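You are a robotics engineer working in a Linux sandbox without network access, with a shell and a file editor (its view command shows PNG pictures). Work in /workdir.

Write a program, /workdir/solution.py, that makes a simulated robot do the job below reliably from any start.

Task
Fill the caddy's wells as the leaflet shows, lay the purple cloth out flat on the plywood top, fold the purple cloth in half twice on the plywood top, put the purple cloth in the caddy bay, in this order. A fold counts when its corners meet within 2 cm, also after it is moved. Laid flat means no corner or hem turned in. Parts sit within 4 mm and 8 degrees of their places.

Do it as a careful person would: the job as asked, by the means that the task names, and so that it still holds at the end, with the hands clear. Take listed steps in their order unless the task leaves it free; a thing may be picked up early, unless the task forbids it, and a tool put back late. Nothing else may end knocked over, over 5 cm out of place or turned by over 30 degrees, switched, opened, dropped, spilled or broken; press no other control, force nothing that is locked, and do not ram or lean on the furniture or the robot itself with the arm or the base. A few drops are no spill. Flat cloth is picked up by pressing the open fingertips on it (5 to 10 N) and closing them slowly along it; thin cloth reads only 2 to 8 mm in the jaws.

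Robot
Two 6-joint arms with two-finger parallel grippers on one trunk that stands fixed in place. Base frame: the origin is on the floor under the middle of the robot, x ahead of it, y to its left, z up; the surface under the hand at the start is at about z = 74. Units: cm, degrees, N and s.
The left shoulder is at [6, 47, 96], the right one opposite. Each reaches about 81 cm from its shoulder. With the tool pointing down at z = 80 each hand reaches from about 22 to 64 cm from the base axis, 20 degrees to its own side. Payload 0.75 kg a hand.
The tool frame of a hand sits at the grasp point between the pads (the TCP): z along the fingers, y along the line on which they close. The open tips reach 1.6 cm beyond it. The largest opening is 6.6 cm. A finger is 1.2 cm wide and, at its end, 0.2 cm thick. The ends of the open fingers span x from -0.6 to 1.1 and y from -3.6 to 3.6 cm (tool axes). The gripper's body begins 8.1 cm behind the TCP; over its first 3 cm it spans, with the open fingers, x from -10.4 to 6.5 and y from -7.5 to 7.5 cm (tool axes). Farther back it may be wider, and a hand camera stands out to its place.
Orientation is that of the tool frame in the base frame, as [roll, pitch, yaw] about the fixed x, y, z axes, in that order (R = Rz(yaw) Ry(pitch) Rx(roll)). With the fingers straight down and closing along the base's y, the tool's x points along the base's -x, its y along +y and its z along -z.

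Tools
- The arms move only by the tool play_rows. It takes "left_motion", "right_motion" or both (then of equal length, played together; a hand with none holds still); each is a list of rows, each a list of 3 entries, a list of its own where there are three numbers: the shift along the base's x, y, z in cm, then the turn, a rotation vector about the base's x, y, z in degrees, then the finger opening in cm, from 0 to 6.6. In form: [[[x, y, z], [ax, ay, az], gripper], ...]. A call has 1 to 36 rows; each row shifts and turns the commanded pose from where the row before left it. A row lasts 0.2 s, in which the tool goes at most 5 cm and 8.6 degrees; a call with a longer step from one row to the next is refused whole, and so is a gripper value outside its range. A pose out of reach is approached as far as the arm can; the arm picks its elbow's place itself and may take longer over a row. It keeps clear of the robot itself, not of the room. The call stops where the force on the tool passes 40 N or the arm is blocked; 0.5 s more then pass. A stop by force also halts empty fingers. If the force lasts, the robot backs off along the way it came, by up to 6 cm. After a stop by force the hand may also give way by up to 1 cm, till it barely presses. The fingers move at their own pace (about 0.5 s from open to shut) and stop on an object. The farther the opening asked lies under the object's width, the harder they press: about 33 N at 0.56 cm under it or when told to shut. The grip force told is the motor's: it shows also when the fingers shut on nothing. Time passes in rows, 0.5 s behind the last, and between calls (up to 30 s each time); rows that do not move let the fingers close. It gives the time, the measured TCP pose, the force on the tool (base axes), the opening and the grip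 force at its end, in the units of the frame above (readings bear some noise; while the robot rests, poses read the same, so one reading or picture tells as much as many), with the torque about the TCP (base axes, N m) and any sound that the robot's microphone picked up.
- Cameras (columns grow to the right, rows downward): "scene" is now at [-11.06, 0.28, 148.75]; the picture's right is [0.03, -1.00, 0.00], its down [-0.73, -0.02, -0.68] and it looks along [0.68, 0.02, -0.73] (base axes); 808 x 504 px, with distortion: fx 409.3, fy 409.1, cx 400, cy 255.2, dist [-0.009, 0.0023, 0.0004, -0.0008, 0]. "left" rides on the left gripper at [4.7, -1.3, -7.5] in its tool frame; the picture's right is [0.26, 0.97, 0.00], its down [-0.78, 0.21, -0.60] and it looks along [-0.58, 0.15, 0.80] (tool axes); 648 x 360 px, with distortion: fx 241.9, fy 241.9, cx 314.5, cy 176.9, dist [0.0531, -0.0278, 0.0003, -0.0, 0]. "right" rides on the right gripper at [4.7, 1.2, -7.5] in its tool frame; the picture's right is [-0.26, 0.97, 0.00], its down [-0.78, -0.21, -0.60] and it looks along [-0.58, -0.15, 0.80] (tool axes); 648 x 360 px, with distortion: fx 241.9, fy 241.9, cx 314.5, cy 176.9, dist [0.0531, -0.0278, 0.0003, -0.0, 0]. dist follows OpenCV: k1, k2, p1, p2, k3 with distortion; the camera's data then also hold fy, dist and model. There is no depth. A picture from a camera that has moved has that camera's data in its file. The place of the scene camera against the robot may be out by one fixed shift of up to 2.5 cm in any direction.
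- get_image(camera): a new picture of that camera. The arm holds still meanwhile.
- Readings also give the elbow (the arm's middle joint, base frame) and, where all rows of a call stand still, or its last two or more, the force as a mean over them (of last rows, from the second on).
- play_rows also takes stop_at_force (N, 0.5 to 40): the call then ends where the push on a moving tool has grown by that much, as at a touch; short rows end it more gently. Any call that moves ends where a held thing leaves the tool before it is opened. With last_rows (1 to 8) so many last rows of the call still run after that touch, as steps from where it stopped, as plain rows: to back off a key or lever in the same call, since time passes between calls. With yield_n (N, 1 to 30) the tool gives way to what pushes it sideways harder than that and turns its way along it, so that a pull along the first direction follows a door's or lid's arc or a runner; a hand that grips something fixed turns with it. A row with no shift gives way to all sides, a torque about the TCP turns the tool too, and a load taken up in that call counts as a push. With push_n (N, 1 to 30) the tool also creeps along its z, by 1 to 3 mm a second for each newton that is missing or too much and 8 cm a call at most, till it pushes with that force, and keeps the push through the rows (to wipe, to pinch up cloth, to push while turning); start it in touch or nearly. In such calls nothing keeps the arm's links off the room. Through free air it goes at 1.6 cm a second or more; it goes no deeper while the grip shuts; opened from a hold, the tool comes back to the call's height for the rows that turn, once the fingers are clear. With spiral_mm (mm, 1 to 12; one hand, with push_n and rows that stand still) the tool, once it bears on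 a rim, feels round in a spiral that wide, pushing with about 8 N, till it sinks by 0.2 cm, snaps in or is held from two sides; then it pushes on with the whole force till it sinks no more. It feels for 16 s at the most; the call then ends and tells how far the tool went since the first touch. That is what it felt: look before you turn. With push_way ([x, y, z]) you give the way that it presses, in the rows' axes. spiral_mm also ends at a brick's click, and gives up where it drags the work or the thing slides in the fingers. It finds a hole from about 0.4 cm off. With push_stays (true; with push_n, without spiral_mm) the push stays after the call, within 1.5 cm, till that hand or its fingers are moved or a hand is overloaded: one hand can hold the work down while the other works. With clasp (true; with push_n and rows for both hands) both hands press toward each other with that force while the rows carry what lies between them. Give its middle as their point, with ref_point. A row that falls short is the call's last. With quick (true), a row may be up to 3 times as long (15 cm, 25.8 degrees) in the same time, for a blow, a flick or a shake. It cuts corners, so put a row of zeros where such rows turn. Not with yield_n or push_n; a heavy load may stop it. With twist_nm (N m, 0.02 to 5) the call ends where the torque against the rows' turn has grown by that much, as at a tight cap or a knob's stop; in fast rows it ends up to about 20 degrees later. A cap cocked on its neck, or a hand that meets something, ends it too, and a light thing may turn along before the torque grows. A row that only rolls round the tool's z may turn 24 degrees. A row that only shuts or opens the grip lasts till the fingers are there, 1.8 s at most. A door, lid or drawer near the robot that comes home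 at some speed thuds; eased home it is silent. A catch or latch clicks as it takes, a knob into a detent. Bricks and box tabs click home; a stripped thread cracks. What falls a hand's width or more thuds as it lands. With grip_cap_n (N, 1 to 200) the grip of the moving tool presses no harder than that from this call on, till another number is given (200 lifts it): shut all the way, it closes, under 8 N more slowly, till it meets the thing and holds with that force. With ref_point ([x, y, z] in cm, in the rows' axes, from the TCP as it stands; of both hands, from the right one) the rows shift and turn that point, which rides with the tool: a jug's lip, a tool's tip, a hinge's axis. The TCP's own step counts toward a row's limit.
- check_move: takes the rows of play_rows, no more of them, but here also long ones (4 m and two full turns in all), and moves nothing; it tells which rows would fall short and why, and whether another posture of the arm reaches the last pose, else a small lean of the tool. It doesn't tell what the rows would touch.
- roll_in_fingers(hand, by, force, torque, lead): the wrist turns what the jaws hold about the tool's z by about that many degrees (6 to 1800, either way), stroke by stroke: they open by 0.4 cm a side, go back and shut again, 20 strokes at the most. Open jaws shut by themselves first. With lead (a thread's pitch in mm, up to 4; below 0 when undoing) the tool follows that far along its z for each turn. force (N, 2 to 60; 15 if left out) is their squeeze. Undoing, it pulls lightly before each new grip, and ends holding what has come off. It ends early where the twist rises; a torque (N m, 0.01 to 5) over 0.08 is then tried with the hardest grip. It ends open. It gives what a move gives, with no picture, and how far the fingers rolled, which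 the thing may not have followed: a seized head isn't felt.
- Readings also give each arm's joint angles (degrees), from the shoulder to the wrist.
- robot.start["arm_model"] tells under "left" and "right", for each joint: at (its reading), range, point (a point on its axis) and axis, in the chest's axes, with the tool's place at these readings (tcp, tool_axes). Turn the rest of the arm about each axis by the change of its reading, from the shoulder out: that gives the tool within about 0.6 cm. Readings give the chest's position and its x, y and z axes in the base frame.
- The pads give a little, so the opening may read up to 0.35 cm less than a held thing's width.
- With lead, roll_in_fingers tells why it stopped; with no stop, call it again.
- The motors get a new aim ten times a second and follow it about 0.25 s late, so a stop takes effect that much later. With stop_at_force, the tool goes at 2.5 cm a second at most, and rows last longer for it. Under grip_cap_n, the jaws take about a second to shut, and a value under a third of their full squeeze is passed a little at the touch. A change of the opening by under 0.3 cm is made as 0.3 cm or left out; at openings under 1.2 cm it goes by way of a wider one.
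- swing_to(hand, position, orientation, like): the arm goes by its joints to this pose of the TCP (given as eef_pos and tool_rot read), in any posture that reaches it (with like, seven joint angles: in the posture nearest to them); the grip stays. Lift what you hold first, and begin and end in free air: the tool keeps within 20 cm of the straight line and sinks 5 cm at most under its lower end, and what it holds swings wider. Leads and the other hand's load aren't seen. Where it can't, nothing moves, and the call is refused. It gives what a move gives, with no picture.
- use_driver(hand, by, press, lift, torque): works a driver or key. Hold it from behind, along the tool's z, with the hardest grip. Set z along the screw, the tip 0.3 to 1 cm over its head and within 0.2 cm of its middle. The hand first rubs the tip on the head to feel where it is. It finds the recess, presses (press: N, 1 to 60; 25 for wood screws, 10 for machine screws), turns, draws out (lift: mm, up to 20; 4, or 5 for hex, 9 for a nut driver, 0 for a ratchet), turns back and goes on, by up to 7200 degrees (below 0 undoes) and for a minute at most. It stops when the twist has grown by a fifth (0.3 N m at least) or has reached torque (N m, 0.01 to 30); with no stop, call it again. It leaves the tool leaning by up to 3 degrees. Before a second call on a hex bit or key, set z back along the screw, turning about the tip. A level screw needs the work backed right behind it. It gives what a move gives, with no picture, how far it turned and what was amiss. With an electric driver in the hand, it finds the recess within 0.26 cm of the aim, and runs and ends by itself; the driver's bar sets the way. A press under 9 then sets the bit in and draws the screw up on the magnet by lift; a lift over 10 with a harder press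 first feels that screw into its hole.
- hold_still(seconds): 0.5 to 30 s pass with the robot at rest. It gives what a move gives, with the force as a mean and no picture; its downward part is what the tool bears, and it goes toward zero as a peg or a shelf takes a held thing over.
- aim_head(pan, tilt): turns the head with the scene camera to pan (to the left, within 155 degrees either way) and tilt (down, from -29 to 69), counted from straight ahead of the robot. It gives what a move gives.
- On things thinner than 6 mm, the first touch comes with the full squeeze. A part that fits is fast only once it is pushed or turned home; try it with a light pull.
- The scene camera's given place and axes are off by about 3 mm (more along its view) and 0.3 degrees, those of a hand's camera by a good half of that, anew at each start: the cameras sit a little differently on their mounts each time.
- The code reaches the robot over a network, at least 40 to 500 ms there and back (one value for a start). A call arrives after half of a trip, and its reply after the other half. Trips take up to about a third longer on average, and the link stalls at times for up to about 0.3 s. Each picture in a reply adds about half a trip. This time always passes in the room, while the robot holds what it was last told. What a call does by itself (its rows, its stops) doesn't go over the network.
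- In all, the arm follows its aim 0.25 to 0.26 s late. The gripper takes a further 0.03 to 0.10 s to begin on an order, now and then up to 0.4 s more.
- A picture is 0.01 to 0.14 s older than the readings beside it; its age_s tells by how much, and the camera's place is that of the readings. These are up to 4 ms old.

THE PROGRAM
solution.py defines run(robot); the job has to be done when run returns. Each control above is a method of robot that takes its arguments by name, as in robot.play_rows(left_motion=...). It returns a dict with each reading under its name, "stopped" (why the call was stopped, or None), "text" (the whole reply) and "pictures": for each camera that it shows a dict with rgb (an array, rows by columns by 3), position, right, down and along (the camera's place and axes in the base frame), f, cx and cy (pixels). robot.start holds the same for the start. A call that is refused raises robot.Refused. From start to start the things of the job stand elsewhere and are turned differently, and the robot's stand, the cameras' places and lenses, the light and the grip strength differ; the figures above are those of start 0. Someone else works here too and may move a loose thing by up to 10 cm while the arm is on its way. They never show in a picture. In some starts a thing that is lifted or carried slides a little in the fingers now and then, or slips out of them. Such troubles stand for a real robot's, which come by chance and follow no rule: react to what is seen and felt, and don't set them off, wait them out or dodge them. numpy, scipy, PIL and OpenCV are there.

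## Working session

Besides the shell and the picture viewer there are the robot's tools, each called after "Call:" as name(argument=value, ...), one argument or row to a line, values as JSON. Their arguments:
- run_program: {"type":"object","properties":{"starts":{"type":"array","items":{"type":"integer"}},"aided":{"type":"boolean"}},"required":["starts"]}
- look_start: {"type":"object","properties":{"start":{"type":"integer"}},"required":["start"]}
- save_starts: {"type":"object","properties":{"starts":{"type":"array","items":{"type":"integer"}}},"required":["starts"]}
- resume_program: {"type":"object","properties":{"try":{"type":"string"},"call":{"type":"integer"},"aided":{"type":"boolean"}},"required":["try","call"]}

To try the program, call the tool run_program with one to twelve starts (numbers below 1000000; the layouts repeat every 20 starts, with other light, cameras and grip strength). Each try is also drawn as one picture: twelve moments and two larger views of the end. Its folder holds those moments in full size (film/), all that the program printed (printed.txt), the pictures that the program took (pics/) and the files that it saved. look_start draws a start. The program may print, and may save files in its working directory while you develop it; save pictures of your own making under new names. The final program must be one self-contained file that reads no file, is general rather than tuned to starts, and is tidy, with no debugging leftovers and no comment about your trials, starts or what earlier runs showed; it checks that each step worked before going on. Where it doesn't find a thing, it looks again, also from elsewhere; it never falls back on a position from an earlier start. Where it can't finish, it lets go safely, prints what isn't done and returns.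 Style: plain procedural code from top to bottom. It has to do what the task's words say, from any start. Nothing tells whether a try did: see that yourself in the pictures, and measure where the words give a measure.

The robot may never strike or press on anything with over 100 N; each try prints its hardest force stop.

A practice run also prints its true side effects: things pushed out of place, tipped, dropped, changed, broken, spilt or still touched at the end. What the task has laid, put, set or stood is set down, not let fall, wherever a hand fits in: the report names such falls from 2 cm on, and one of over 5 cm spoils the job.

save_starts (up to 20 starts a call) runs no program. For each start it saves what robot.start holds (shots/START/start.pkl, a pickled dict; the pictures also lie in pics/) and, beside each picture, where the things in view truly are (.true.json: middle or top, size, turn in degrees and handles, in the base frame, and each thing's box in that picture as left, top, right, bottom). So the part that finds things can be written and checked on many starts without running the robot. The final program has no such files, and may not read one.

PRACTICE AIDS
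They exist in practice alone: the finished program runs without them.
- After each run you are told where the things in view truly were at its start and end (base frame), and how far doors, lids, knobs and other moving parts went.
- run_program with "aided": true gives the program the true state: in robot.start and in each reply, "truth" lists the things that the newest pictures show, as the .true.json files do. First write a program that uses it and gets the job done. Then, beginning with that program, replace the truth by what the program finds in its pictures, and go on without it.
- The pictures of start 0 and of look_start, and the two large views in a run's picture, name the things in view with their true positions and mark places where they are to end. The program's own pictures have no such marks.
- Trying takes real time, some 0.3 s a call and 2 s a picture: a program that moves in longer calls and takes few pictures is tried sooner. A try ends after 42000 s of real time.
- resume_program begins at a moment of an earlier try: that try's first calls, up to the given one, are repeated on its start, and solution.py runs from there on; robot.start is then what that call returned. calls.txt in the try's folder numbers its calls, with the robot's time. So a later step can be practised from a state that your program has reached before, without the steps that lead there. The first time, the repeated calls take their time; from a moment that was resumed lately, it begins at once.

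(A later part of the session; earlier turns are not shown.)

```bash
cd /workdir && cat src/items.py src/grasp.py src/partsee.py
```

```text
# --------------------------------------------------------------- the parts

# Each part is a stack of pieces: (diameter or two side lengths, foot, top, radius of the edges).
PARTS = {"tin": [((5.6,), 0.0, 3.75, 0.17), ((5.62,), 3.75, 4.8, 0.05)],
         "blue": [((4.48,), 0.0, 9.2, 0.2), ((4.18,), 9.2, 11.2, 0.14)],
         "green": [((3.8, 3.8), 0.0, 7.25, 0.4), ((2.1,), 7.25, 9.2, 0.08)],
         "red": [((2.6, 5.0), 0.0, 7.82, 0.38), ((2.1,), 7.82, 9.8, 0.1)],
         "teal": [((3.39,), 0.0, 8.0, 0.22), ((2.1,), 8.0, 10.0, 0.12)],
         "orange": [((2.48,), 0.0, 4.8, 0.2), ((2.1,), 4.8, 6.8, 0.08)],
         "white": [((4.2, 2.2), 0.0, 5.8, 0.33)]}


def piece_distance(piece, local):
    """Signed distance from points, in the part's own axes, to one piece of it."""
    size, foot, top, _ = piece
    rise = np.abs(local[..., 2] - (foot + top) / 2) - (top - foot) / 2
    if len(size) == 1:
        gaps = np.stack([np.hypot(local[..., 0], local[..., 1]) - size[0] / 2, rise], -1)
    else:
        gaps = np.stack([np.abs(local[..., 0]) - size[0] / 2, np.abs(local[..., 1]) - size[1] / 2, rise], -1)
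    return np.linalg.norm(np.maximum(gaps, 0), axis=-1) + np.minimum(gaps.max(-1), 0)


def piece_corners(piece):
    size, foot, top, _ = piece
    if len(size) == 1:
        ring = [direction(turn) * size[0] / 2 for turn in range(0, 360, 20)]
    else:
        ring = [(a * size[0] / 2, b * size[1] / 2) for a in (-1, 1) for b in (-1, 1)]
    return np.array([at_height(point, z) for point in ring for z in (foot, top)])


def piece_outline(piece, eye, step):
    """The outline of one piece, and its top rim if that is sharp, as seen from eye, with outward normals."""
    size, foot, top, radius = piece
    core = np.array(size) - 2 * radius
    low, high = foot + radius, top - radius
    found = []
    for z, way in ((low, -1), (high, 1)):
        rim = rim_edges((0, 0), core, z, step)
        side_seen = np.sum((eye - rim[:, :3]) * rim[:, 6:9], 1) > 0
        rim[:, 8] = way
        found.append(rim[side_seen != (way * (eye[2] - z) > 0)])
    if radius < 0.06 and eye[2] > high:
        found.append(rim[side_seen] * [1, 1, 1, 1, 1, 1, 1, 1, -1])
    if len(size) == 1:
        spread = math.degrees(math.acos(min(1.0, core[0] / 2 / max(math.hypot(eye[0], eye[1]), 1e-6))))
        posts = [direction(heading(eye) + side * spread) * core[0] / 2 for side in (-1, 1) if spread > 0]
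    else:
        posts = [np.array([a, b]) * core / 2 for a in (-1, 1) for b in (-1, 1)
                 if (a * eye[0] > core[0] / 2) != (b * eye[1] > core[1] / 2)]
    found += [line_edges(at_height(post, low), at_height(post, high), at_height(unit(post), 0), step) for post in posts]
    edges = np.vstack(found)
    normal = np.cross(edges[:, 3:6], eye - edges[:, :3])
    normal *= (np.sign(np.sum(normal * edges[:, 6:9], 1)) / np.linalg.norm(normal, axis=1))[:, None]
    return np.hstack([edges[:, :3] + radius * normal, edges[:, 3:6], normal])


def part_outline(name, pos, rot, eye, step=0.25):
    """The visible outlines of a part's pieces, in the base frame."""
    eye = rot.T @ (eye - pos)
    pieces = PARTS[name]
    found = []
    for piece in pieces:
        edges = piece_outline(piece, eye, step)
        way = eye - edges[:, :3]
        way /= np.linalg.norm(way, axis=1, keepdims=True)
        sight = edges[:, None, :3] + way[:, None] * np.arange(0.1, 9, 0.3)[:, None]
        for other in pieces:
            if other is not piece:
                keep = piece_distance(other, sight).min(1) > -0.02
                edges, sight = edges[keep], sight[keep]
        found.append(edges)
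    edges = np.vstack(found).reshape(-1, 3, 3) @ rot.T
    edges[:, 0] += pos
    return edges.reshape(-1, 9)


def blot_part(mask, cam, name, pos, rot, grow=0):
    for piece in PARTS[name]:
        blot(mask, cam, pos + piece_corners(piece) @ rot.T, grow)


def fit_part(cam, name, pos, rot, spread, reaches=(6, 4, 2.5, 2), pivot=0.0, start=None, above=-np.inf):
    """Lay a part's outline on the picture by a shift and a turn about its axis' point at height pivot.

    Outline points below the height above are left out. Gives its pose, the number of outline points that agree and their share."""
    colours = cv2.GaussianBlur(cam["rgb"].astype(np.float32), (0, 0), 0.6)
    prior = np.diag(1 / np.asarray(spread, float) ** 2)

    def placed(c):
        turned = rot_vec(c[3:]) @ rot
        return pos + c[:3] + (rot - turned)[:, 2] * pivot, turned

    change = np.zeros(6) if start is None else np.array(start, float)
    for reach in reaches:
        now_pos, now_rot = placed(change)
        edges = part_outline(name, now_pos, now_rot, cam["pos"])
        pixels, normals = edge_pixels(cam, edges)
        use = visible(cam, pixels) & (edges[:, 2] > above) & ((edges[:, :3] - cam["pos"]) @ cam["axes"][2] > 1.5)
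        if use.sum() < 12:
            return pos, rot, 0, 0.0
        steps, values = profiles(colours, pixels[use], normals[use], reach)
        offset, height = best_peak(steps, np.linalg.norm(values[:, 4:] - values[:, :-4], axis=2))
        contrast = height / (np.linalg.norm(values, axis=2).mean(1) + 20)
        weights = np.clip((contrast - 0.04) / 0.15, 0, 1) * 0.5
        local = (edges[use, :3] - now_pos) @ now_rot

        def pixels_of(c):
            trial_pos, trial_rot = placed(c)
            return project(cam, trial_pos + local @ trial_rot.T)

        change, _, miss = solve_edges(pixels_of, change, pixels[use] + normals[use] * offset[:, None],
                                      normals[use], weights, prior, np.zeros(6), 0.5 * reach)
    agree = (np.abs(miss) < 1.0) & (contrast > 0.08)
    fit_part.last = (edges[use], pixels[use] + normals[use] * offset[:, None], normals[use], weights, miss)  # DEV
    return *placed(change), int(agree.sum()), float(agree.mean())


# --------------------------------------------------------- planning a grasp

PAD = np.array([0.45, 0.0, 0.5])
AZIMUTHS, TILTS = range(0, 360, 15), (-16, -8, 0, 8, 16, 24, 32, 39, 46, 53, 60)
CARRY_HEIGHT, PICK_SLACK, PLACE_SLACK, REGRASP_COST = 13.4, 0.9, 0.6, 4.0


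def grasp_heights(name):
    """Heights over the part's foot at which the pads may hold it: low, high on the body, on the cap."""
    body, length = PARTS[name][0][2], PARTS[name][-1][2]
    low = max(CADDY_HEIGHT - BAY_FLOOR + 1.45, length - 4.8)
    cap = length - (0.3 if part_symmetry(name) else 0.55)
    return [low] + [body - 1.0] * (body - 1.0 > low + 0.5) + [cap] * (cap > body or length < 5)


def grasp_width(name, height, azimuth):
    """The part's width between the pads; None where they would not meet its faces squarely."""
    size = next(piece[0] for piece in PARTS[name] if height < piece[2])
    return size[0] if len(size) == 1 else None if azimuth % 90 else size[azimuth % 180 == 0]


def grasp_pose(pose, grasp):
    """The tool's pose for a grasp (height, tilt, azimuth) of a part that has this pose."""
    rot = pose[1] @ tool_rot(grasp[2], grasp[1])
    return pose[0] + pose[1][:, 2] * grasp[0] - rot @ PAD, rot


def hover_distance(job, pose, lowest):
    """How far the tool has to draw back along its axis for a thing at the height lowest to clear the parts."""
    return min(20.0, (job["table"] + CARRY_HEIGHT - lowest) / max(-pose[1][2, 2], 0.3))


def grasp_costs(job, name, pose, slack, any_turn=False):
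    """What each grasp of the part costs at this pose, by height, tilt and azimuth; inf where it can't be done."""
    heights = grasp_heights(name)
    costs = np.full((len(heights), len(TILTS), len(AZIMUTHS)), np.inf)
    for index in np.ndindex(costs.shape):
        grasp = (heights[index[0]], TILTS[index[1]], AZIMUTHS[index[2]])
        width = grasp_width(name, grasp[0], 90 if any_turn else grasp[2])
        tool = grasp_pose(pose, grasp)
        if width is None or tool[1][2, 2] > -0.45:
            continue
        q = joints_at(job, "right", *tool)
        margin = joint_margin(q)
        if margin < -2.5:
            continue
        hover = hover_distance(job, tool, tool[0][2] - 1.6)
        points = hand_points(min(width + 2 * slack, FULL_OPEN)) @ tool[1].T
        path = np.array([backed(tool, share * hover)[0] for share in (0, 0.15, 0.33, 0.6, 1)] + [tool[0] + h * UP for h in (3, 7, 12)])
        ground = ground_clearance(job, tool[0] + points)
        own = ground if any_turn else part_distance(name, *pose, path[:3, None] + points).min(0)
        fingers, body = np.split(np.minimum(ground, own), [-len(BODY_POINTS)])
        if min(fingers.min(), body.min() - 0.3) < 0.05:
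            continue
        around = clearance(job, path[:, None] + points, name).min()
        above = min(joint_margin(joints_at(job, "right", *high)) for high in (backed(tool, hover), raised(tool, CARRY_HEIGHT)))
        posture = 0.02 * abs(grasp[1]) + 0.006 * abs(q[5]) + 0.5 * max(0, 4 - margin) + 0.25 * max(0, -above)
        swing = 4 * (1 - pose[1][2, 2]) * max(0, abs(grasp[0] - 0.47 * PARTS[name][-1][2]) - 1.3)
        costs[index] = (posture + swing + 10 * max(0, 0.3 - fingers.min()) + 3 * max(0, 1.3 - body.min())
                        + 8 * max(0, 1.2 - around) ** 2 + 100 * max(0, 0.15 - around))
    return costs


def seating_costs(job, name):
    """The grasp costs at the part's well, with a liking for low grasps, a good view of the foot and a squared part."""
    costs = grasp_costs(job, name, well_pose(job, name), PLACE_SLACK) + 0.05 * np.maximum(0, 14 - np.array(TILTS))[:, None]
    for row, height in zip(costs, grasp_heights(name)):
        row += 0.4 * height + 5.0 * (part_symmetry(name) > 0 and height > PARTS[name][0][2])
    return costs


def cheapest(name, costs):
    index = np.unravel_index(np.argmin(costs), costs.shape)
    return float(costs[index]), (grasp_heights(name)[index[0]], TILTS[index[1]], AZIMUTHS[index[2]])


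def cheapest_transfer(name, here, there):
    """The best grasp that suits both places, and by how much the part ends up turned about its axis."""
    return min((*cheapest(name, here + np.roll(there, -turn // 15, 2)), turn) for turn in range(0, 360, part_symmetry(name) or 15))


def plan_transfer(job, name):
    """How to take a part and where to: into its well, or to the bay for a better grasp. None if there is no way."""
    pick, seat = grasp_costs(job, name, job["loose"][name], PICK_SLACK), seating_costs(job, name)
    cost, grasp, turn = cheapest_transfer(name, pick, seat)
    plan = {"cost": cost, "grasp": grasp, "turn": turn, "spot": None}
    for spot in ((-5.5, 0.0), (-3.0, 3.5), (-8.0, -3.5)):
        pose = (caddy_point(job["caddy"], *spot, BAY_FLOOR), np.eye(3))
        if plan["cost"] <= pick.min() + seat.min() + REGRASP_COST + 1.0:
            break
        if clearance(job, pose[0][None] + UP, name)[0] < 3.9:
            continue
        stop = grasp_costs(job, name, pose, PICK_SLACK, any_turn=True)
        for turn in AZIMUTHS:
            there = np.roll(stop, -turn // 15, 2)
            cost, grasp = cheapest(name, pick + there)
            cost += REGRASP_COST + cheapest_transfer(name, there, seat)[0]
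            if cost < plan["cost"]:
                plan = {"cost": cost, "grasp": grasp, "turn": turn, "spot": pose[0]}
    note("plan", name, plan, "least", pick.min(), seat.min())
    return plan if plan["cost"] < 130 else None


# -------------------------------------------------------- seeing the parts

SEARCH_ORDER = ("blue", "red", "teal", "green", "orange", "tin", "white")
SEARCH_CELL, SEARCH_LAYERS = 0.5, np.arange(0.5, 11.2, 1.0)


def part_symmetry(name):
    """The least turn about its axis that leaves the part's shape as it is; 0 for a round one."""
    size = PARTS[name][0][0]
    return 0 if len(size) == 1 else 90 if size[0] == size[1] else 180


def resting_poses(name, lying):
    """The ways a part can stand or lie: the offset of its foot from the spot under its middle, and its turn."""
    size, length = PARTS[name][0][0], PARTS[name][-1][2]
    if not lying:
        return [(np.zeros(3), rot_z(yaw)) for yaw in range(0, max(part_symmetry(name), 1), 15)]
    rolls = [(0, size[0]), (90, size[-1])][:1 + (part_symmetry(name) == 180)]
    return [(at_height(-direction(yaw) * length / 2, thickness / 2), rot_z(yaw) @ rot_y(90) @ rot_z(roll))
            for roll, thickness in rolls for yaw in range(0, 360 if len(PARTS[name]) > 1 else 180, 15)]


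def own_colour(name):
    return np.arange(PURPLE + 1 + len(HUES)) == COLOUR.get(name, PALE)


def class_merits(name, piece):
    """How much a pixel of each class speaks for this piece of the part."""
    merits = np.full(PURPLE + 1 + len(HUES), 0.4, np.float32)
    merits[[WOOD, PURPLE]] = 0.15 if name in ("green", "orange") else 0.0, 0.0
    if name == "white" or (piece == 1 and name != "blue"):
        merits[[DARK, GREY, PALE]] = 0.3, 0.9 if name == "tin" else 0.7, 1.0
    else:
        merits[[DARK, GREY, PALE, COLOUR[name]]] = 0.75 if name in ("blue", "teal") else 0.4, 0.7, 0.7, 1.0
    return merits


def search_view(job, cam):
    """The picture's colour classes, with the greys and whites of the caddy, the leaflet and the room left out."""
    classes = colour_classes(cam)
    rows, cols = classes.shape
    points = on_plane(cam, lattice(np.arange(1.5, rows, 4), np.arange(1.5, cols, 4))[:, ::-1], job["table"])
    off = inside_top(job, points) < 0
    for share in (0.0, 0.08, 0.16, 0.24):
        off |= leaflet_distance(job, points + share * (cam["pos"] - points)) < 0.5
    off = cv2.resize(off.reshape(len(np.arange(1.5, rows, 4)), -1) * np.uint8(1), (cols, rows), interpolation=cv2.INTER_NEAREST)
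    classes[(off > 0) & np.isin(classes, (DARK, GREY, PALE))] = UNSEEN
    classes[caddy_mask(job, cam) & np.isin(classes, (DARK, GREY))] = WOOD
    return classes


def class_volumes(job, cams, views, xs, ys):
    """The class that each picture shows at each point over this part of the top; -1 where the point is not in it."""
    points = lattice(job["table"] + SEARCH_LAYERS, xs, ys)[:, [1, 2, 0]]
    volumes = []
    for cam, classes in zip(cams, views):
        pixels = project(cam, points)
        seen = visible(cam, pixels) & ((points - cam["pos"]) @ cam["axes"][2] > 3)
        u, v = np.where(seen[:, None], pixels, 0).round().astype(int).T
        volumes.append(np.where(seen, classes[v, u].astype(int), -1))
    return np.reshape(volumes, (len(cams), len(SEARCH_LAYERS), len(xs), len(ys)))


def merit_field(volumes, merits, unknown):
    return ((np.r_[merits, 0][volumes].sum(0) + 0.3 * unknown) / (np.sum(volumes >= 0, 0) + 0.3)).astype(np.float32)


def mean_within(field, solid):
    """The field's mean inside a solid, for each place of the solid on the top."""
    return sum(cv2.matchTemplate(layer, kernel, cv2.TM_CCORR) for layer, kernel in zip(field, solid) if kernel.any()) / solid.sum()


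def best_resting_pose(job, name, cams, views, near, lying):
    """Where, within 4 cm of near, the part's pieces cover their colours best in all views: score, foot and turn."""
    span = np.arange(-6, 6.1, SEARCH_CELL) if lying else np.arange(-3, 3.1, SEARCH_CELL)
    xs, ys = near[:2, None] + np.arange(-4 + span[0], 4.1 + span[-1], SEARCH_CELL)
    volumes = class_volumes(job, cams, views, xs, ys)
    fields = [merit_field(volumes, class_merits(name, k), 0.4) for k in range(len(PARTS[name]))]
    own = merit_field(volumes, own_colour(name), 0)
    voxels = lattice(SEARCH_LAYERS, span, span)[:, [1, 2, 0]].reshape(len(SEARCH_LAYERS), len(span), len(span), 3)
    best = (-np.inf,)
    for offset, rot in resting_poses(name, lying):
        solids = [np.clip(0.5 - piece_distance(piece, (voxels - offset) @ rot) / SEARCH_CELL, 0, 1).astype(np.float32)
                  for piece in PARTS[name]]
        score = np.average([mean_within(*pair) for pair in zip(fields, solids)], 0, (3, 1)[:len(solids)])
        score += 0.3 * np.minimum(mean_within(own, solids[0]) / (0.08 if name == "tin" else 0.16), 1)
        i, j = ndimage.center_of_mass(largest_patch(score > score.max() - 0.01))
        if score.max() > best[0]:
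            best = (float(score.max()), at_height(near[:2] - 4 + SEARCH_CELL * np.array([i, j]), job["table"]) + offset, rot)
    return best


def likely_spots(job, name, volumes, xs, ys):
    """The spots over which most of the part's own colour is seen, with their share of the best one's."""
    field = merit_field(volumes, own_colour(name), 0) ** 2
    evidence = cv2.GaussianBlur(field[SEARCH_LAYERS < max(5, PARTS[name][0][2])].mean(0), (0, 0), 1.5)
    spots = lattice(xs, ys, [job["table"] + 1])
    evidence *= ((inside_top(job, spots) > -2) & (clearance(job, spots, name) > -2)).reshape(evidence.shape)
    peaks = np.argwhere((evidence == ndimage.maximum_filter(evidence, 7)) & (evidence > max(0.3 * evidence.max(), 2e-4)))
    return sorted(((evidence[i, j] / evidence.max(), (xs[i], ys[j])) for i, j in peaks), reverse=True)[:3]


def ground_at(job, pos):
    in_bay = bay_distance(caddy_local(job, at_height(pos, job["table"] + 1.0))) < 0
    return job["table"] + BAY_FLOOR * in_bay


def colour_shares(classes, cam, name, pos, rot):
    """How much of the part's visible outline is filled with its own colour, and how much with anything but wood."""
    mask = np.zeros_like(classes)
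    blot_part(mask, cam, name, pos, rot)
    classes = classes[(cv2.erode(mask, np.ones((3, 3))) > 0) & (classes != UNSEEN)]
    if len(classes) < 25:
        return 0.0, 0.0
    return float(np.mean(np.isin(classes, COLOUR.get(name, (GREY, PALE))))), float(np.mean(classes != WOOD))


def coarse_shift(cam, classes, name, pos, rot, doubt, turnable):
    """The shift on the top and the turn, within doubt, at which the part's outline meets the most edges."""
    image = np.dstack([np.log(cv2.GaussianBlur(cam["rgb"].astype(np.float32), (0, 0), 1.0) + 15),
                       cv2.GaussianBlur((classes == WOOD) * np.float32(1), (0, 0), 1.0)])
    steps = np.linspace(-doubt, doubt, 2 * int(doubt / 0.16) + 1)
    shifts = lattice(steps, steps, [0])
    middle = pos + rot[:, 2] * PARTS[name][-1][2] / 2
    best = (-np.inf, np.zeros(6))
    for turn in np.arange(-3, 4) * min(10.0, 7 * doubt) if turnable else (0,):
        edges = part_outline(name, middle + rot_z(turn) @ (pos - middle), rot_z(turn) @ rot, cam["pos"], 0.35)
        normals = edge_pixels(cam, edges)[1]
        pixels = project(cam, edges[:, :3] + shifts[:, None])
        step = sample(image, pixels + 2 * normals) - sample(image, pixels - 2 * normals)
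        merit = np.minimum(np.linalg.norm(step[..., :3], axis=2) / 0.4, 1) + step[..., 3]
        score = np.mean(np.where(visible(cam, pixels), merit, 0.4), 1)
        if score.max() > best[0]:
            best = (score.max(), np.r_[shifts[np.argmax(score)], 0, 0, turn])
    return best[1]


def behind_others(job, cam, name, pos):
    """The camera with the parts that stand nearer to it than pos marked as hiding what is behind them."""
    hidden = cam["hidden"].copy() if "hidden" in cam else np.zeros(cam["rgb"].shape[:2], np.uint8)
    for other, (other_pos, other_rot) in part_poses(job, name).items():
        if np.linalg.norm((other_pos - cam["pos"])[:2]) < np.linalg.norm((pos - cam["pos"])[:2]):
            blot_part(hidden, cam, other, other_pos, other_rot, 2)
    return dict(cam, hidden=hidden)


def refine_part(job, cam, name, pos, rot, doubt):
    """The pose of a resting part, thought to be within doubt cm of the given one; None if the picture doesn't bear it out.

    A low view doesn't tell how a standing part is turned."""
    cam = behind_others(job, cam, name, pos)
    length, lying = PARTS[name][-1][2], rot[2, 2] < 0.5
    ground = ground_at(job, pos + rot[:, 2] * length / 2)
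    classes = colour_classes(cam)
    turnable = lying or (part_symmetry(name) > 0 and unit(cam["pos"] - pos - PARTS[name][0][2] * UP)[2] > 0.47)
    spread = [doubt, doubt, 0.15, 0.3, 0.3, 20 if turnable else 1e-3]
    fits = []
    for rolled in (rot, rot @ rot_z(90))[:1 + (lying and part_symmetry(name) == 180)]:
        foot = at_height(pos, ground - min(np.min(piece_corners(piece) @ rolled[2]) for piece in PARTS[name]))
        fits.append(fit_part(cam, name, foot, rolled, spread, (4, 3, 2, 2), length / 2,
                             coarse_shift(cam, classes, name, foot, rolled, doubt, turnable)))
    pos, rot, count, share = max(fits, key=lambda fit: fit[3])
    own, filled = colour_shares(classes, cam, name, pos, rot)
    note("refine", name, pos, heading(rot[:, 0]), [fit[2:] for fit in fits], own, filled)
    coloured = own > 0.55 if name == "white" else own > 0.04 or (share > 0.7 and name in ("tin", "orange"))
    return (pos, rot) if count >= 25 and share > 0.48 and filled > 0.55 and coloured else None


def search_parts(job, cams, names):
    """Find these parts anew, anywhere on the top, from several pictures at once."""
    xs, ys = (np.arange(low, high, 1.0) for low, high in zip(job["top"].min(0) - 2, job["top"].max(0) + 2))
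    views = [search_view(job, cam) for cam in cams]
    for name in names:
        job["loose"].pop(name, None)
        job["seated"].discard(name)
    for name in [name for name in SEARCH_ORDER if name in names]:
        for cam, classes in zip(cams, views):
            known = np.zeros_like(classes)
            for other, pose in part_poses(job).items():
                blot_part(known, cam, other, *pose, 1)
            classes[(known > 0) & np.isin(classes, (DARK, GREY, PALE))] = UNSEEN
        best = (0.72, None)
        for share, spot in likely_spots(job, name, class_volumes(job, cams, views, xs, ys), xs, ys):
            for lying in (False, True):
                score, *pose = best_resting_pose(job, name, cams, views, np.array(spot), lying)
                note("search", name, share, lying, score, pose[0])
                best = max(best, (score + 0.15 * share - 0.06 * lying, tuple(pose)), key=lambda found: found[0])
        if best[1]:
            job["loose"][name] = best[1]
```

```bash
cd /workdir && cat src/room.py src/motion.py
```

```text
# ------------------------------------------- the top and what stands on it

LEAFLET_HEIGHT, LEAFLET_LEAN = 26.0, 23.0
PLATFORM = ((-40.0, -80.0, 0.0), (20.0, 80.0, 83.0))


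def beside_caddy(job):
    """Points of the top that lie to both sides of the caddy."""
    local = lattice(np.arange(-8, 17), np.r_[-28:-12, 13:29], [0])
    return job["caddy"]["pos"] + local @ rot_z(job["caddy"]["yaw"]).T


def largest_patch(mask):
    count, labels, stats, _ = cv2.connectedComponentsWithStats(mask.astype(np.uint8))
    return labels == 1 + np.argmax(stats[1:, cv2.CC_STAT_AREA]) if count > 1 else labels > 0


def caddy_mask(job, cam):
    mask = np.zeros(cam["rgb"].shape[:2], np.uint8)
    corners = lattice([-1, 1], [-1, 1], [0, 1]) * [*CADDY_HALF, CADDY_HEIGHT]
    blot(mask, cam, job["caddy"]["pos"] + corners @ rot_z(job["caddy"]["yaw"]).T, 2)
    return mask > 0


def find_top(job, cam):
    """The corners of the visible top, anticlockwise, and the two ends of the leaflet's foot."""
    cell, first = 0.5, np.array([10.0, -90.0])
    classes = colour_classes(cam)
    classes[caddy_mask(job, cam)] = UNSEEN
    pixels = top_view(cam, classes, (first[0], 120), (first[1], 100), job["table"], cell)[2]
    classes = cv2.remap(classes, pixels, None, cv2.INTER_NEAREST, borderValue=UNSEEN)
    wood = cv2.morphologyEx((classes == WOOD).astype(np.uint8), cv2.MORPH_OPEN, np.ones((9, 9)))
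    count, labels, stats, _ = cv2.connectedComponentsWithStats(wood)
    areas = stats[:, cv2.CC_STAT_AREA] * (np.arange(count) > 0)
    if areas.max() * cell ** 2 < 1000:
        return False
    hull = cv2.approxPolyDP(cv2.convexHull(np.argwhere((areas > 0.15 * areas.max())[labels]).astype(np.int32)), 2.0, True)[:, 0]
    job["top"] = first + cell * hull
    covered = cv2.fillConvexPoly(np.zeros_like(wood), hull[:, ::-1], 1) & (1 - wood) & ~np.isin(classes, (UNSEEN, PURPLE))
    sheet = largest_patch(cv2.morphologyEx(covered, cv2.MORPH_OPEN, np.ones((5, 23))))
    columns = np.flatnonzero(sheet.any(0))
    rows = np.argmax(sheet[:, columns], 0)
    clear = (classes[rows - 2, columns] == WOOD) & np.isin(classes[rows + 2, columns], (GREY, PALE))
    job["leaflet"] = None
    if sheet.sum() * cell ** 2 > 200 and clear.sum() > 12:
        far = int(np.percentile(np.argwhere(sheet)[:, 0], 85))
        sides = [at_height(first + cell * np.array([far, column]), job["table"]) for column in np.flatnonzero(sheet[far])[[0, -1]]]
        job["leaflet"] = leaflet_foot(cam, first + cell * np.c_[rows, columns][clear], sides)
    return True


def leaflet_foot(cam, points, sides):
    """The ends of the leaflet's foot, from points on it and from where its two sides cover the top."""
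    agreeing = [np.abs(turned(points - point, -yaw)[:, 0]) < 0.6 for point in points[::2] for yaw in range(-40, 41, 2)]
    points = points[max(agreeing, key=np.sum)]
    middle = at_height(points.mean(0), sides[0][2])
    along = unit([np.polyfit(points[:, 1], points[:, 0], 1)[0], 1, 0])
    normal = np.cross(along, UP) - UP * math.tan(math.radians(LEAFLET_LEAN))
    hits = [cam["pos"] + (side - cam["pos"]) * (normal @ (middle - cam["pos"])) / (normal @ (side - cam["pos"])) for side in sides]
    return np.array([middle + along * (along @ (hit - middle)) for hit in hits])[:, :2]


def inside_top(job, points):
    """How far inside the top's edges the points lie."""
    sides = np.roll(job["top"], -1, 0) - job["top"]
    inward = turned(sides / np.linalg.norm(sides, axis=1, keepdims=True), 90)
    return np.min(points[..., :2] @ inward.T - np.sum(inward * job["top"], 1), axis=-1)


def near_edge(job):
    """The x of the top's near edge. The picture adds its front face to it, or hides it; but it lies before the caddy."""
    return min(job["top"][:, 0].min() + 2.5, job["caddy"]["pos"][0] - CADDY_HALF[0] - 3.5)


def left_edge(job, x):
    """The y of the top's left edge at x, as the head sees it."""
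    ys = np.arange(job["caddy"]["pos"][1], job["top"][:, 1].max() + 1, 0.05)
    return ys[inside_top(job, np.c_[np.full(len(ys), x), ys]) > -0.3].max()


def leaflet_distance(job, points):
    """Distance to the leaflet, which leans back from its foot."""
    if job["leaflet"] is None:
        return np.full(points.shape[:-1], np.inf)
    right, left = job["leaflet"]
    local = (points - at_height(right, job["table"])) @ rot_z(heading(left - right) - 90)
    local[..., 0] -= np.clip(local[..., 2], 0, LEAFLET_HEIGHT) * math.tan(math.radians(LEAFLET_LEAN))
    return box_distance(local, (0, -0.5, -5), (22, np.linalg.norm(left - right) + 0.5, LEAFLET_HEIGHT))


def caddy_local(job, points):
    return (points - job["caddy"]["pos"]) @ rot_z(job["caddy"]["yaw"])


def bay_distance(local):
    return box_distance(local, (WALL - CADDY_HALF[0], WALL - CADDY_HALF[1], BAY_FLOOR), (BAY_END, CADDY_HALF[1] - WALL, 50))


def caddy_distance(job, points):
    local = caddy_local(job, points)
    return np.maximum(box_distance(local, (-CADDY_HALF[0], -CADDY_HALF[1], -5), (*CADDY_HALF, CADDY_HEIGHT)),
                      -bay_distance(local))


def well_pose(job, name):
    return caddy_point(job["caddy"], *WELLS[name][0], BAY_FLOOR), rot_z(job["caddy"]["yaw"])


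def part_poses(job, without=None):
    """Where each part that is known stands or lies."""
    poses = job["loose"] | {name: well_pose(job, name) for name in job["seated"]}
    return {name: pose for name, pose in poses.items() if name != without}


def part_distance(name, pos, rot, points):
    local = (points - pos) @ rot
    return np.min([piece_distance(piece, local) for piece in PARTS[name]], 0)


def clearance(job, points, without=None):
    """The distance from each point to the nearest thing, the top and the caddy left out."""
    points = np.asarray(points, np.float32)
    least = np.minimum(leaflet_distance(job, points) - 0.7, box_distance(points, *PLATFORM) - 0.5)
    for name, (pos, rot) in part_poses(job, without).items():
        middle = pos + rot[:, 2] * PARTS[name][-1][2] / 2
        near = np.sum((points - middle.astype(np.float32)) ** 2, -1) < 10.0 ** 2
        least[near] = np.minimum(least[near], part_distance(name, pos, rot, points[near]))
    return np.minimum(least, 4.0)


def ground_clearance(job, points):
    return np.minimum(points[..., 2] - job["table"], caddy_distance(job, points))


# A finger at several depths along the tool's z: the span of its x, and its thickness.
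FINGER_SECTIONS = [(1.6, 0.1, 1.1, 0.25), (0.6, -0.3, 1.3, 0.55), (-0.5, -0.6, 1.5, 0.9), (-1.7, -0.6, 1.8, 1.3),
                   (-3.0, -0.6, 2.1, 1.75), (-4.5, -0.6, 2.7, 2.3), (-6.3, -1.2, 2.9, 2.7)]
BODY_POINTS = np.vstack([
    lattice([-3, 0, 3], np.linspace(-7.5, 7.5, 9), [-8.1]), lattice([-3, 3], [-7.5, -4, 4, 7.5], [-11]),
    lattice([-3.5, 3.5], [-3.5, 0, 3.5], [-15, -20]),
    *[lattice([x], [-2.6, 0, 2.6], [z]) for x, z in ((3.7, -7.6), (5.6, -6.4), (6.6, -8.3), (6.0, -10.5))],
    *[lattice([x], [-2.8, 0, 2.8], [z]) for x, z in ((-5.5, -9), (-8, -8.5), (-10.4, -9.3), (-13, -11), (-16, -12.5), (-16, -15))]])


@functools.lru_cache(maxsize=64)
def hand_points(opening):
    """Points on the hand's surface, in the tool's axes."""
    finger = np.vstack([lattice(np.linspace(low, high, 3), [opening / 2, opening / 2 + thickness], [z])
                        for z, low, high, thickness in FINGER_SECTIONS])
    return np.vstack([finger, finger * [1, -1, 1], BODY_POINTS])


# ------------------------------------------------------------------ moving

HANDS = ("left", "right")
PARK = {"left": np.array([28.0, 58.0, 106.0]), "right": np.array([28.0, -62.0, 106.0])}
FULL_OPEN, LONGEST_REACH = 6.6, 59.6
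TIP = np.array([0.65, 0.0, 1.55])


def take_readings(job, reply):
    for hand in HANDS:
        pos, rot = reading(reply, hand)
        job[hand].update(read=(pos, rot), q=inverse(hand, pos, rot), opening=reply[hand + "_opening"],
                         force=np.array(reply[hand + "_contact_force"], float))
    job["time"] = reply["t"]


def new_job(robot):
    job = {"robot": robot, "table": 74.0, "light": {}, "loose": {}, "seated": set(), "leaflet": None}
    for hand in HANDS:
        pos, rot = reading(robot.start, hand)
        cam = camera_of(robot.start["pictures"][hand])
        job[hand] = {"grip": FULL_OPEN, "errors": np.zeros(len(ERROR_SPREAD)), "sightings": [],
                     "mount": (rot.T @ (cam["pos"] - pos), cam["axes"] @ rot)}
    take_readings(job, robot.start)
    for hand in HANDS:
        forget_command(job, hand)
    return job


def tool_pose(job, hand):
    return true_pose(hand, job[hand]["errors"], job[hand]["q"])


def aimed_pose(job, hand):
    return true_pose(hand, job[hand]["errors"], inverse(hand, *job[hand]["aim"]))


def joints_at(job, hand, pos, rot):
    return joints_for(hand, job[hand]["errors"], np.asarray(pos, float), rot)


def joint_lead(q, slack):
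    """How far beyond q the joints must be told to go, against their load and their friction; slack is the way each last turned."""
    dip, roll, bend = np.radians([q[1] + q[2] - 90, q[3], q[4]])
    on_elbow = 1.2 * np.cos(dip) + 0.23 * (np.cos(dip) * np.cos(bend) - np.sin(dip) * np.sin(bend) * np.cos(roll))
    on_shoulder = 0.68 * math.sin(math.radians(q[1] + ELBOW_OFFSET)) + on_elbow / 3
    return slack * [0.12, 0.12 + 0.72 * abs(on_shoulder), 0.32, 0.1, 0.15, 0.15] - [0, 1.3 * on_shoulder, 0.39 * on_elbow, 0, 0, 0]


def forget_command(job, hand):
    """Take the arm to be told to stay where it is, as it is after a stop."""
    arm, slack = job[hand], np.array([0.0, 1, 1, 0, 0, 0])
    arm.update(aim=arm["read"], slack=slack, lead=joint_lead(arm["q"], slack))


def led_rows(arm, hand, rows, moving):
    """The rows to send so that the arm follows the given ones, each with the arm's state after it.

    A move gets one more row in front, which takes up the joints' friction."""
    aims = [arm["aim"]]
    for shift, turn, _ in rows:
        aims.append((aims[-1][0] + shift, rot_vec(turn) @ aims[-1][1]))
    joints = np.array([inverse(hand, *aim) for aim in aims])
    steps = [(k + 1, joints[k + 1] - joints[k], row[2]) for k, row in enumerate(rows)]
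    slack, lead = arm["slack"], arm["lead"]
    command = forward(hand, joints[0] + lead)
    sent = []
    for k, turning, grip in [(0, *steps[0][1:])] * moving + steps:
        slack = np.clip(slack + turning / 0.05, -1, 1)
        lacking = (joint_lead(joints[k], slack) - lead) * moving
        for share in (1.0, 0.6, 0.3, 0.0):
            pos, rot = forward(hand, joints[k] + lead + share * lacking)
            shift, turn = pos - command[0], vec_rot(rot @ command[1].T)
            excess = max(np.linalg.norm(shift) / 4.97, np.linalg.norm(turn) / 8.55, 1.0)
            if excess == 1.0:
                break
        lead, command = lead + share * lacking, (pos, rot)
        sent.append(([(shift / excess).round(4).tolist(), (turn / excess).round(4).tolist(), float(grip)],
                     {"aim": aims[k], "slack": slack, "lead": lead, "grip": grip}))
    return sent


def play_together(job, motions, **options):
    """Play rows on one or both hands and keep track of where they are aimed. Gives why it stopped early, or None."""
    moving = any(np.any(shift) or np.any(turn) for rows in motions.values() for shift, turn, _ in rows)
    sent = {hand: led_rows(job[hand], hand, rows, moving) for hand, rows in motions.items()}
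    for first in range(0, len(next(iter(sent.values()))), 36):
        chunks = {hand: steps[first:first + 36] for hand, steps in sent.items()}
        reply = job["robot"].play_rows(**options, **{hand + "_motion": [row for row, _ in steps] for hand, steps in chunks.items()})
        take_readings(job, reply)
        job["text"] = reply["text"]  # DEV
        stopped = reply["stopped"] or ("out of reach" if "out of reach" in reply["text"] else None)
        for hand, steps in chunks.items():
            arm = job[hand]
            arm.update(steps[-1][1])
            if "push_n" in options:
                arm["aim"] = (at_height(arm["aim"][0], arm["read"][0][2]), arm["aim"][1])
            if stopped or np.linalg.norm(arm["aim"][0] - arm["read"][0]) > 6.0:
                if not stopped: note("ASTRAY", hand, arm["aim"][0], arm["read"][0])  # DEV
                forget_command(job, hand)
        if stopped:
            note("STOPPED", list(motions), stopped[:90], [(tool_pose(job, h)[0].round(1), job[h]["force"]) for h in motions])
            return stopped
    return None


def play(job, hand, rows, **options):
    return play_together(job, {hand: rows}, **options)


def still_rows(grip, count):
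    return [(np.zeros(3), np.zeros(3), grip)] * count


def leg_poses(hand, start_q, goal_q, count):
    """Poses along a straight line of the TCP, the tool turning as the joints would, kept within the arm's reach."""
    start, goal = forward(hand, start_q)[0], forward(hand, goal_q)[0]
    poses = []
    for share in np.arange(1, count + 1) / count:
        rot = forward(hand, start_q + (goal_q - start_q) * share)[1]
        pos = start + (goal - start) * share
        wrist = pos - rot[:, 2] * HAND_LENGTH - SHOULDER[hand]
        poses.append((pos - unit(wrist) * max(0.0, np.linalg.norm(wrist) - LONGEST_REACH), rot))
    return poses


def leg_rows(hand, aim, goal_q, count, grip):
    poses = [aim] + leg_poses(hand, inverse(hand, *aim), goal_q, count)
    return [(b[0] - a[0], vec_rot(b[1] @ a[1].T), grip) for a, b in zip(poses, poses[1:])], poses[-1]


def move_together(job, paths, grips=None, step=4.0, turn=7.5, rest=0, **options):
    """Take one or both tools through lists of true poses, leg by leg, with at most step cm and turn degrees a row."""
    grips = {hand: job[hand]["grip"] for hand in paths} | (grips or {})
    aims = {hand: job[hand]["aim"] for hand in paths}
    motions = {hand: [] for hand in paths}
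    for goals in zip(*paths.values()):
        joints = {hand: joints_at(job, hand, *goal) for hand, goal in zip(paths, goals)}
        count = 1
        while True:
            legs = {hand: leg_rows(hand, aims[hand], joints[hand], count, grips[hand]) for hand in paths}
            excess = max(max(np.linalg.norm(shift) / step, np.linalg.norm(swing) / turn)
                         for rows, _ in legs.values() for shift, swing, _ in rows)
            if excess <= 1.0 or count > 200:
                break
            count = max(count + 1, int(count * excess))
        for hand, (rows, aim) in legs.items():
            motions[hand] += rows
            aims[hand] = aim
    return play_together(job, {hand: rows + still_rows(grips[hand], rest) for hand, rows in motions.items()}, **options)


def move(job, hand, poses, grip=None, **options):
    return move_together(job, {hand: poses}, None if grip is None else {hand: grip}, **options)


def set_grip(job, hand, grip, rows=2, **options):
    return play(job, hand, still_rows(grip, rows), **options)


def resync(job, hands, gain=1.0):
    """Count further moves from where the resting hands have got to, which takes out their lag."""
    for hand in hands:
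        (pos, rot), (read_pos, read_rot) = job[hand]["aim"], job[hand]["read"]
        job[hand]["aim"] = (pos + gain * (read_pos - pos), rot_vec(gain * vec_rot(read_rot @ rot.T)) @ rot)


def arrive(job, poses, tolerance, tries=3, **options):
    """Bring the hands to these poses, correcting until they are within tolerance of them in the level."""
    for _ in range(tries):
        stopped = move_together(job, {hand: [pose] for hand, pose in poses.items()}, rest=2, **options)
        miss = max(np.linalg.norm((tool_pose(job, hand)[0] - pose[0])[:2]) for hand, pose in poses.items())
        note("arrive", [(tool_pose(job, hand)[0] - pose[0]).round(2).tolist() for hand, pose in poses.items()])
        resync(job, poses, 0.8)
        if miss < tolerance or stopped:
            break
    return miss


def raised(pose, height):
    return pose[0] + height * UP, pose[1]


def backed(pose, distance):
    return pose[0] - distance * pose[1][:, 2], pose[1]


def run_up(job, hand, pose, onward):
    """A pose short of this one, from which every joint arrives turning the way that it will go on."""
    q = joints_at(job, hand, *pose)
    way = joints_at(job, hand, *onward) - q
    return true_pose(hand, job[hand]["errors"], q - np.where(way > -0.05, 1, -1) * np.maximum(np.abs(way), 0.4))


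def withdraw(job, hand, poses, step=2.5):
    """Take the hand out into free air, and make sure that it has got there."""
    move(job, hand, poses, step=step, rest=2)
    short = np.linalg.norm(aimed_pose(job, hand)[0] - tool_pose(job, hand)[0])
    note("withdrawn", tool_pose(job, hand)[0] - aimed_pose(job, hand)[0])
    resync(job, [hand])
    if short > 0.6:
        move(job, hand, poses[-1:], rest=1)


def joint_path(job, hand, start, goal):
    """Poses from start to goal along which every joint turns evenly."""
    first, last = joints_at(job, hand, *start), joints_at(job, hand, *goal)
    probes = [forward(hand, first + (last - first) * share) for share in np.linspace(0, 1, 9)]
    count = max(max(np.linalg.norm(b[0] - a[0]) / 4.2, np.linalg.norm(vec_rot(b[1] @ a[1].T)) / 7.6)
                for a, b in zip(probes, probes[1:])) * 8
    shares = np.linspace(0, 1, int(count) + 2)[1:]
    return [true_pose(hand, job[hand]["errors"], first + (last - first) * share) for share in shares]


def path_clearance(job, poses, points, without=None):
    placed = np.array([pos + points @ rot.T for pos, rot in poses])
    return np.minimum(clearance(job, placed, without), ground_clearance(job, placed)).min(1)


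def path_margin(job, poses, points, without):
    """By how much a path keeps its distance from things: 2 cm, or less near its ends if they lie nearer."""
    poses = poses[:1] + [pose for a, b in zip(poses, poses[1:]) for pose in (((a[0] + b[0]) / 2, a[1]), b)]
    room = path_clearance(job, poses, points, without)
    places = np.array([pos for pos, _ in poses])
    wanted = [room[end] + 0.15 * np.linalg.norm(places - places[end], axis=1) for end in (0, -1)]
    return np.min(room + 0.15 - np.minimum(np.minimum(*wanted), 2.0))


def cross_to(job, hand, goal, grip=None, load=None, rest=0):
    """Take the hand to goal through free air, round or over what is in the way; load is a held part and its pose."""
    points = hand_points(job[hand]["opening"] if load else FULL_OPEN)
    if load:
        points = np.vstack([points] + [load[1] + piece_corners(piece) @ load[2].T for piece in PARTS[load[0]]])
    start = aimed_pose(job, hand)
    halfway = true_pose(hand, job[hand]["errors"], (joints_at(job, hand, *start) + joints_at(job, hand, *goal)) / 2)
    best = (-np.inf,)
    for back, up, ends in ((0, 0, 0), (0, 2, 0), (0, 3, 2), (5, 3, 0), (4, 8, 4), (10, 4, 0), (10, 10, 7), (16, 8, 3)):
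        middle = (np.maximum(halfway[0] + [-back, 0, up], [24, -np.inf, 0]), halfway[1])
        stops = [start] + [raised(start, ends)] * (ends > 0) + [middle] * (up > 0) + [raised(goal, ends)] * (ends > 0) + [goal]
        poses = [pose for a, b in zip(stops, stops[1:]) for pose in joint_path(job, hand, a, b)]
        margin = path_margin(job, [start] + poses, points, load and load[0]) - 0.01 * (back + up + ends)
        best = max(best, (margin, poses), key=lambda choice: choice[0])
        if margin > -0.05:
            break
    if up: note("cross", hand, back, up, best[0])  # DEV
    return move(job, hand, best[1], grip, step=4.8, turn=8.3, rest=rest)


def park(job, hand):
    pose = aimed_pose(job, hand)
    if pose[0][2] < job["table"] + 12:
        move(job, hand, [backed(pose, 3), raised(backed(pose, 6), job["table"] + 8 - pose[0][2])])
    cross_to(job, hand, (PARK[hand], tool_rot(0)))


def hand_look(job, hand):
    """A new picture from the hand's camera, placed by what is known of the arm's errors."""
    arm = job[hand]
    cam = camera_of(job["robot"].get_image(camera=hand)["pictures"][hand])
    rot = cam["axes"].T @ arm["mount"][1]
    pos = cam["pos"] - rot @ arm["mount"][0]
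    arm.update(read=(pos, rot), q=inverse(hand, pos, rot))
    cam.update(hidden=finger_mask(cam, pos, rot, arm["opening"]), q=arm["q"], hand=hand, light=job["light"].get(hand))
    return placed_camera(job, cam)


def placed_camera(job, cam):
    arm = job[cam["hand"]]
    pos, axes = true_camera(cam["hand"], arm["errors"], cam["q"], arm["mount"])
    return dict(cam, pos=pos, axes=axes)


def scene_look(job):
    cam = camera_of(job["robot"].get_image(camera="scene")["pictures"]["scene"])
    return dict(moved(cam, job["scene_error"]), light=job["light"].get("scene"))


def viewing_pose(job, hand, target, distance, rot):
    """The tool pose at which the hand's camera sees target clear of the fingers."""
    eye = job[hand]["mount"][0]
    return np.asarray(target, float) - rot @ (unit([-0.3, -0.08 * eye[1], 0.95]) * distance + eye), rot
```

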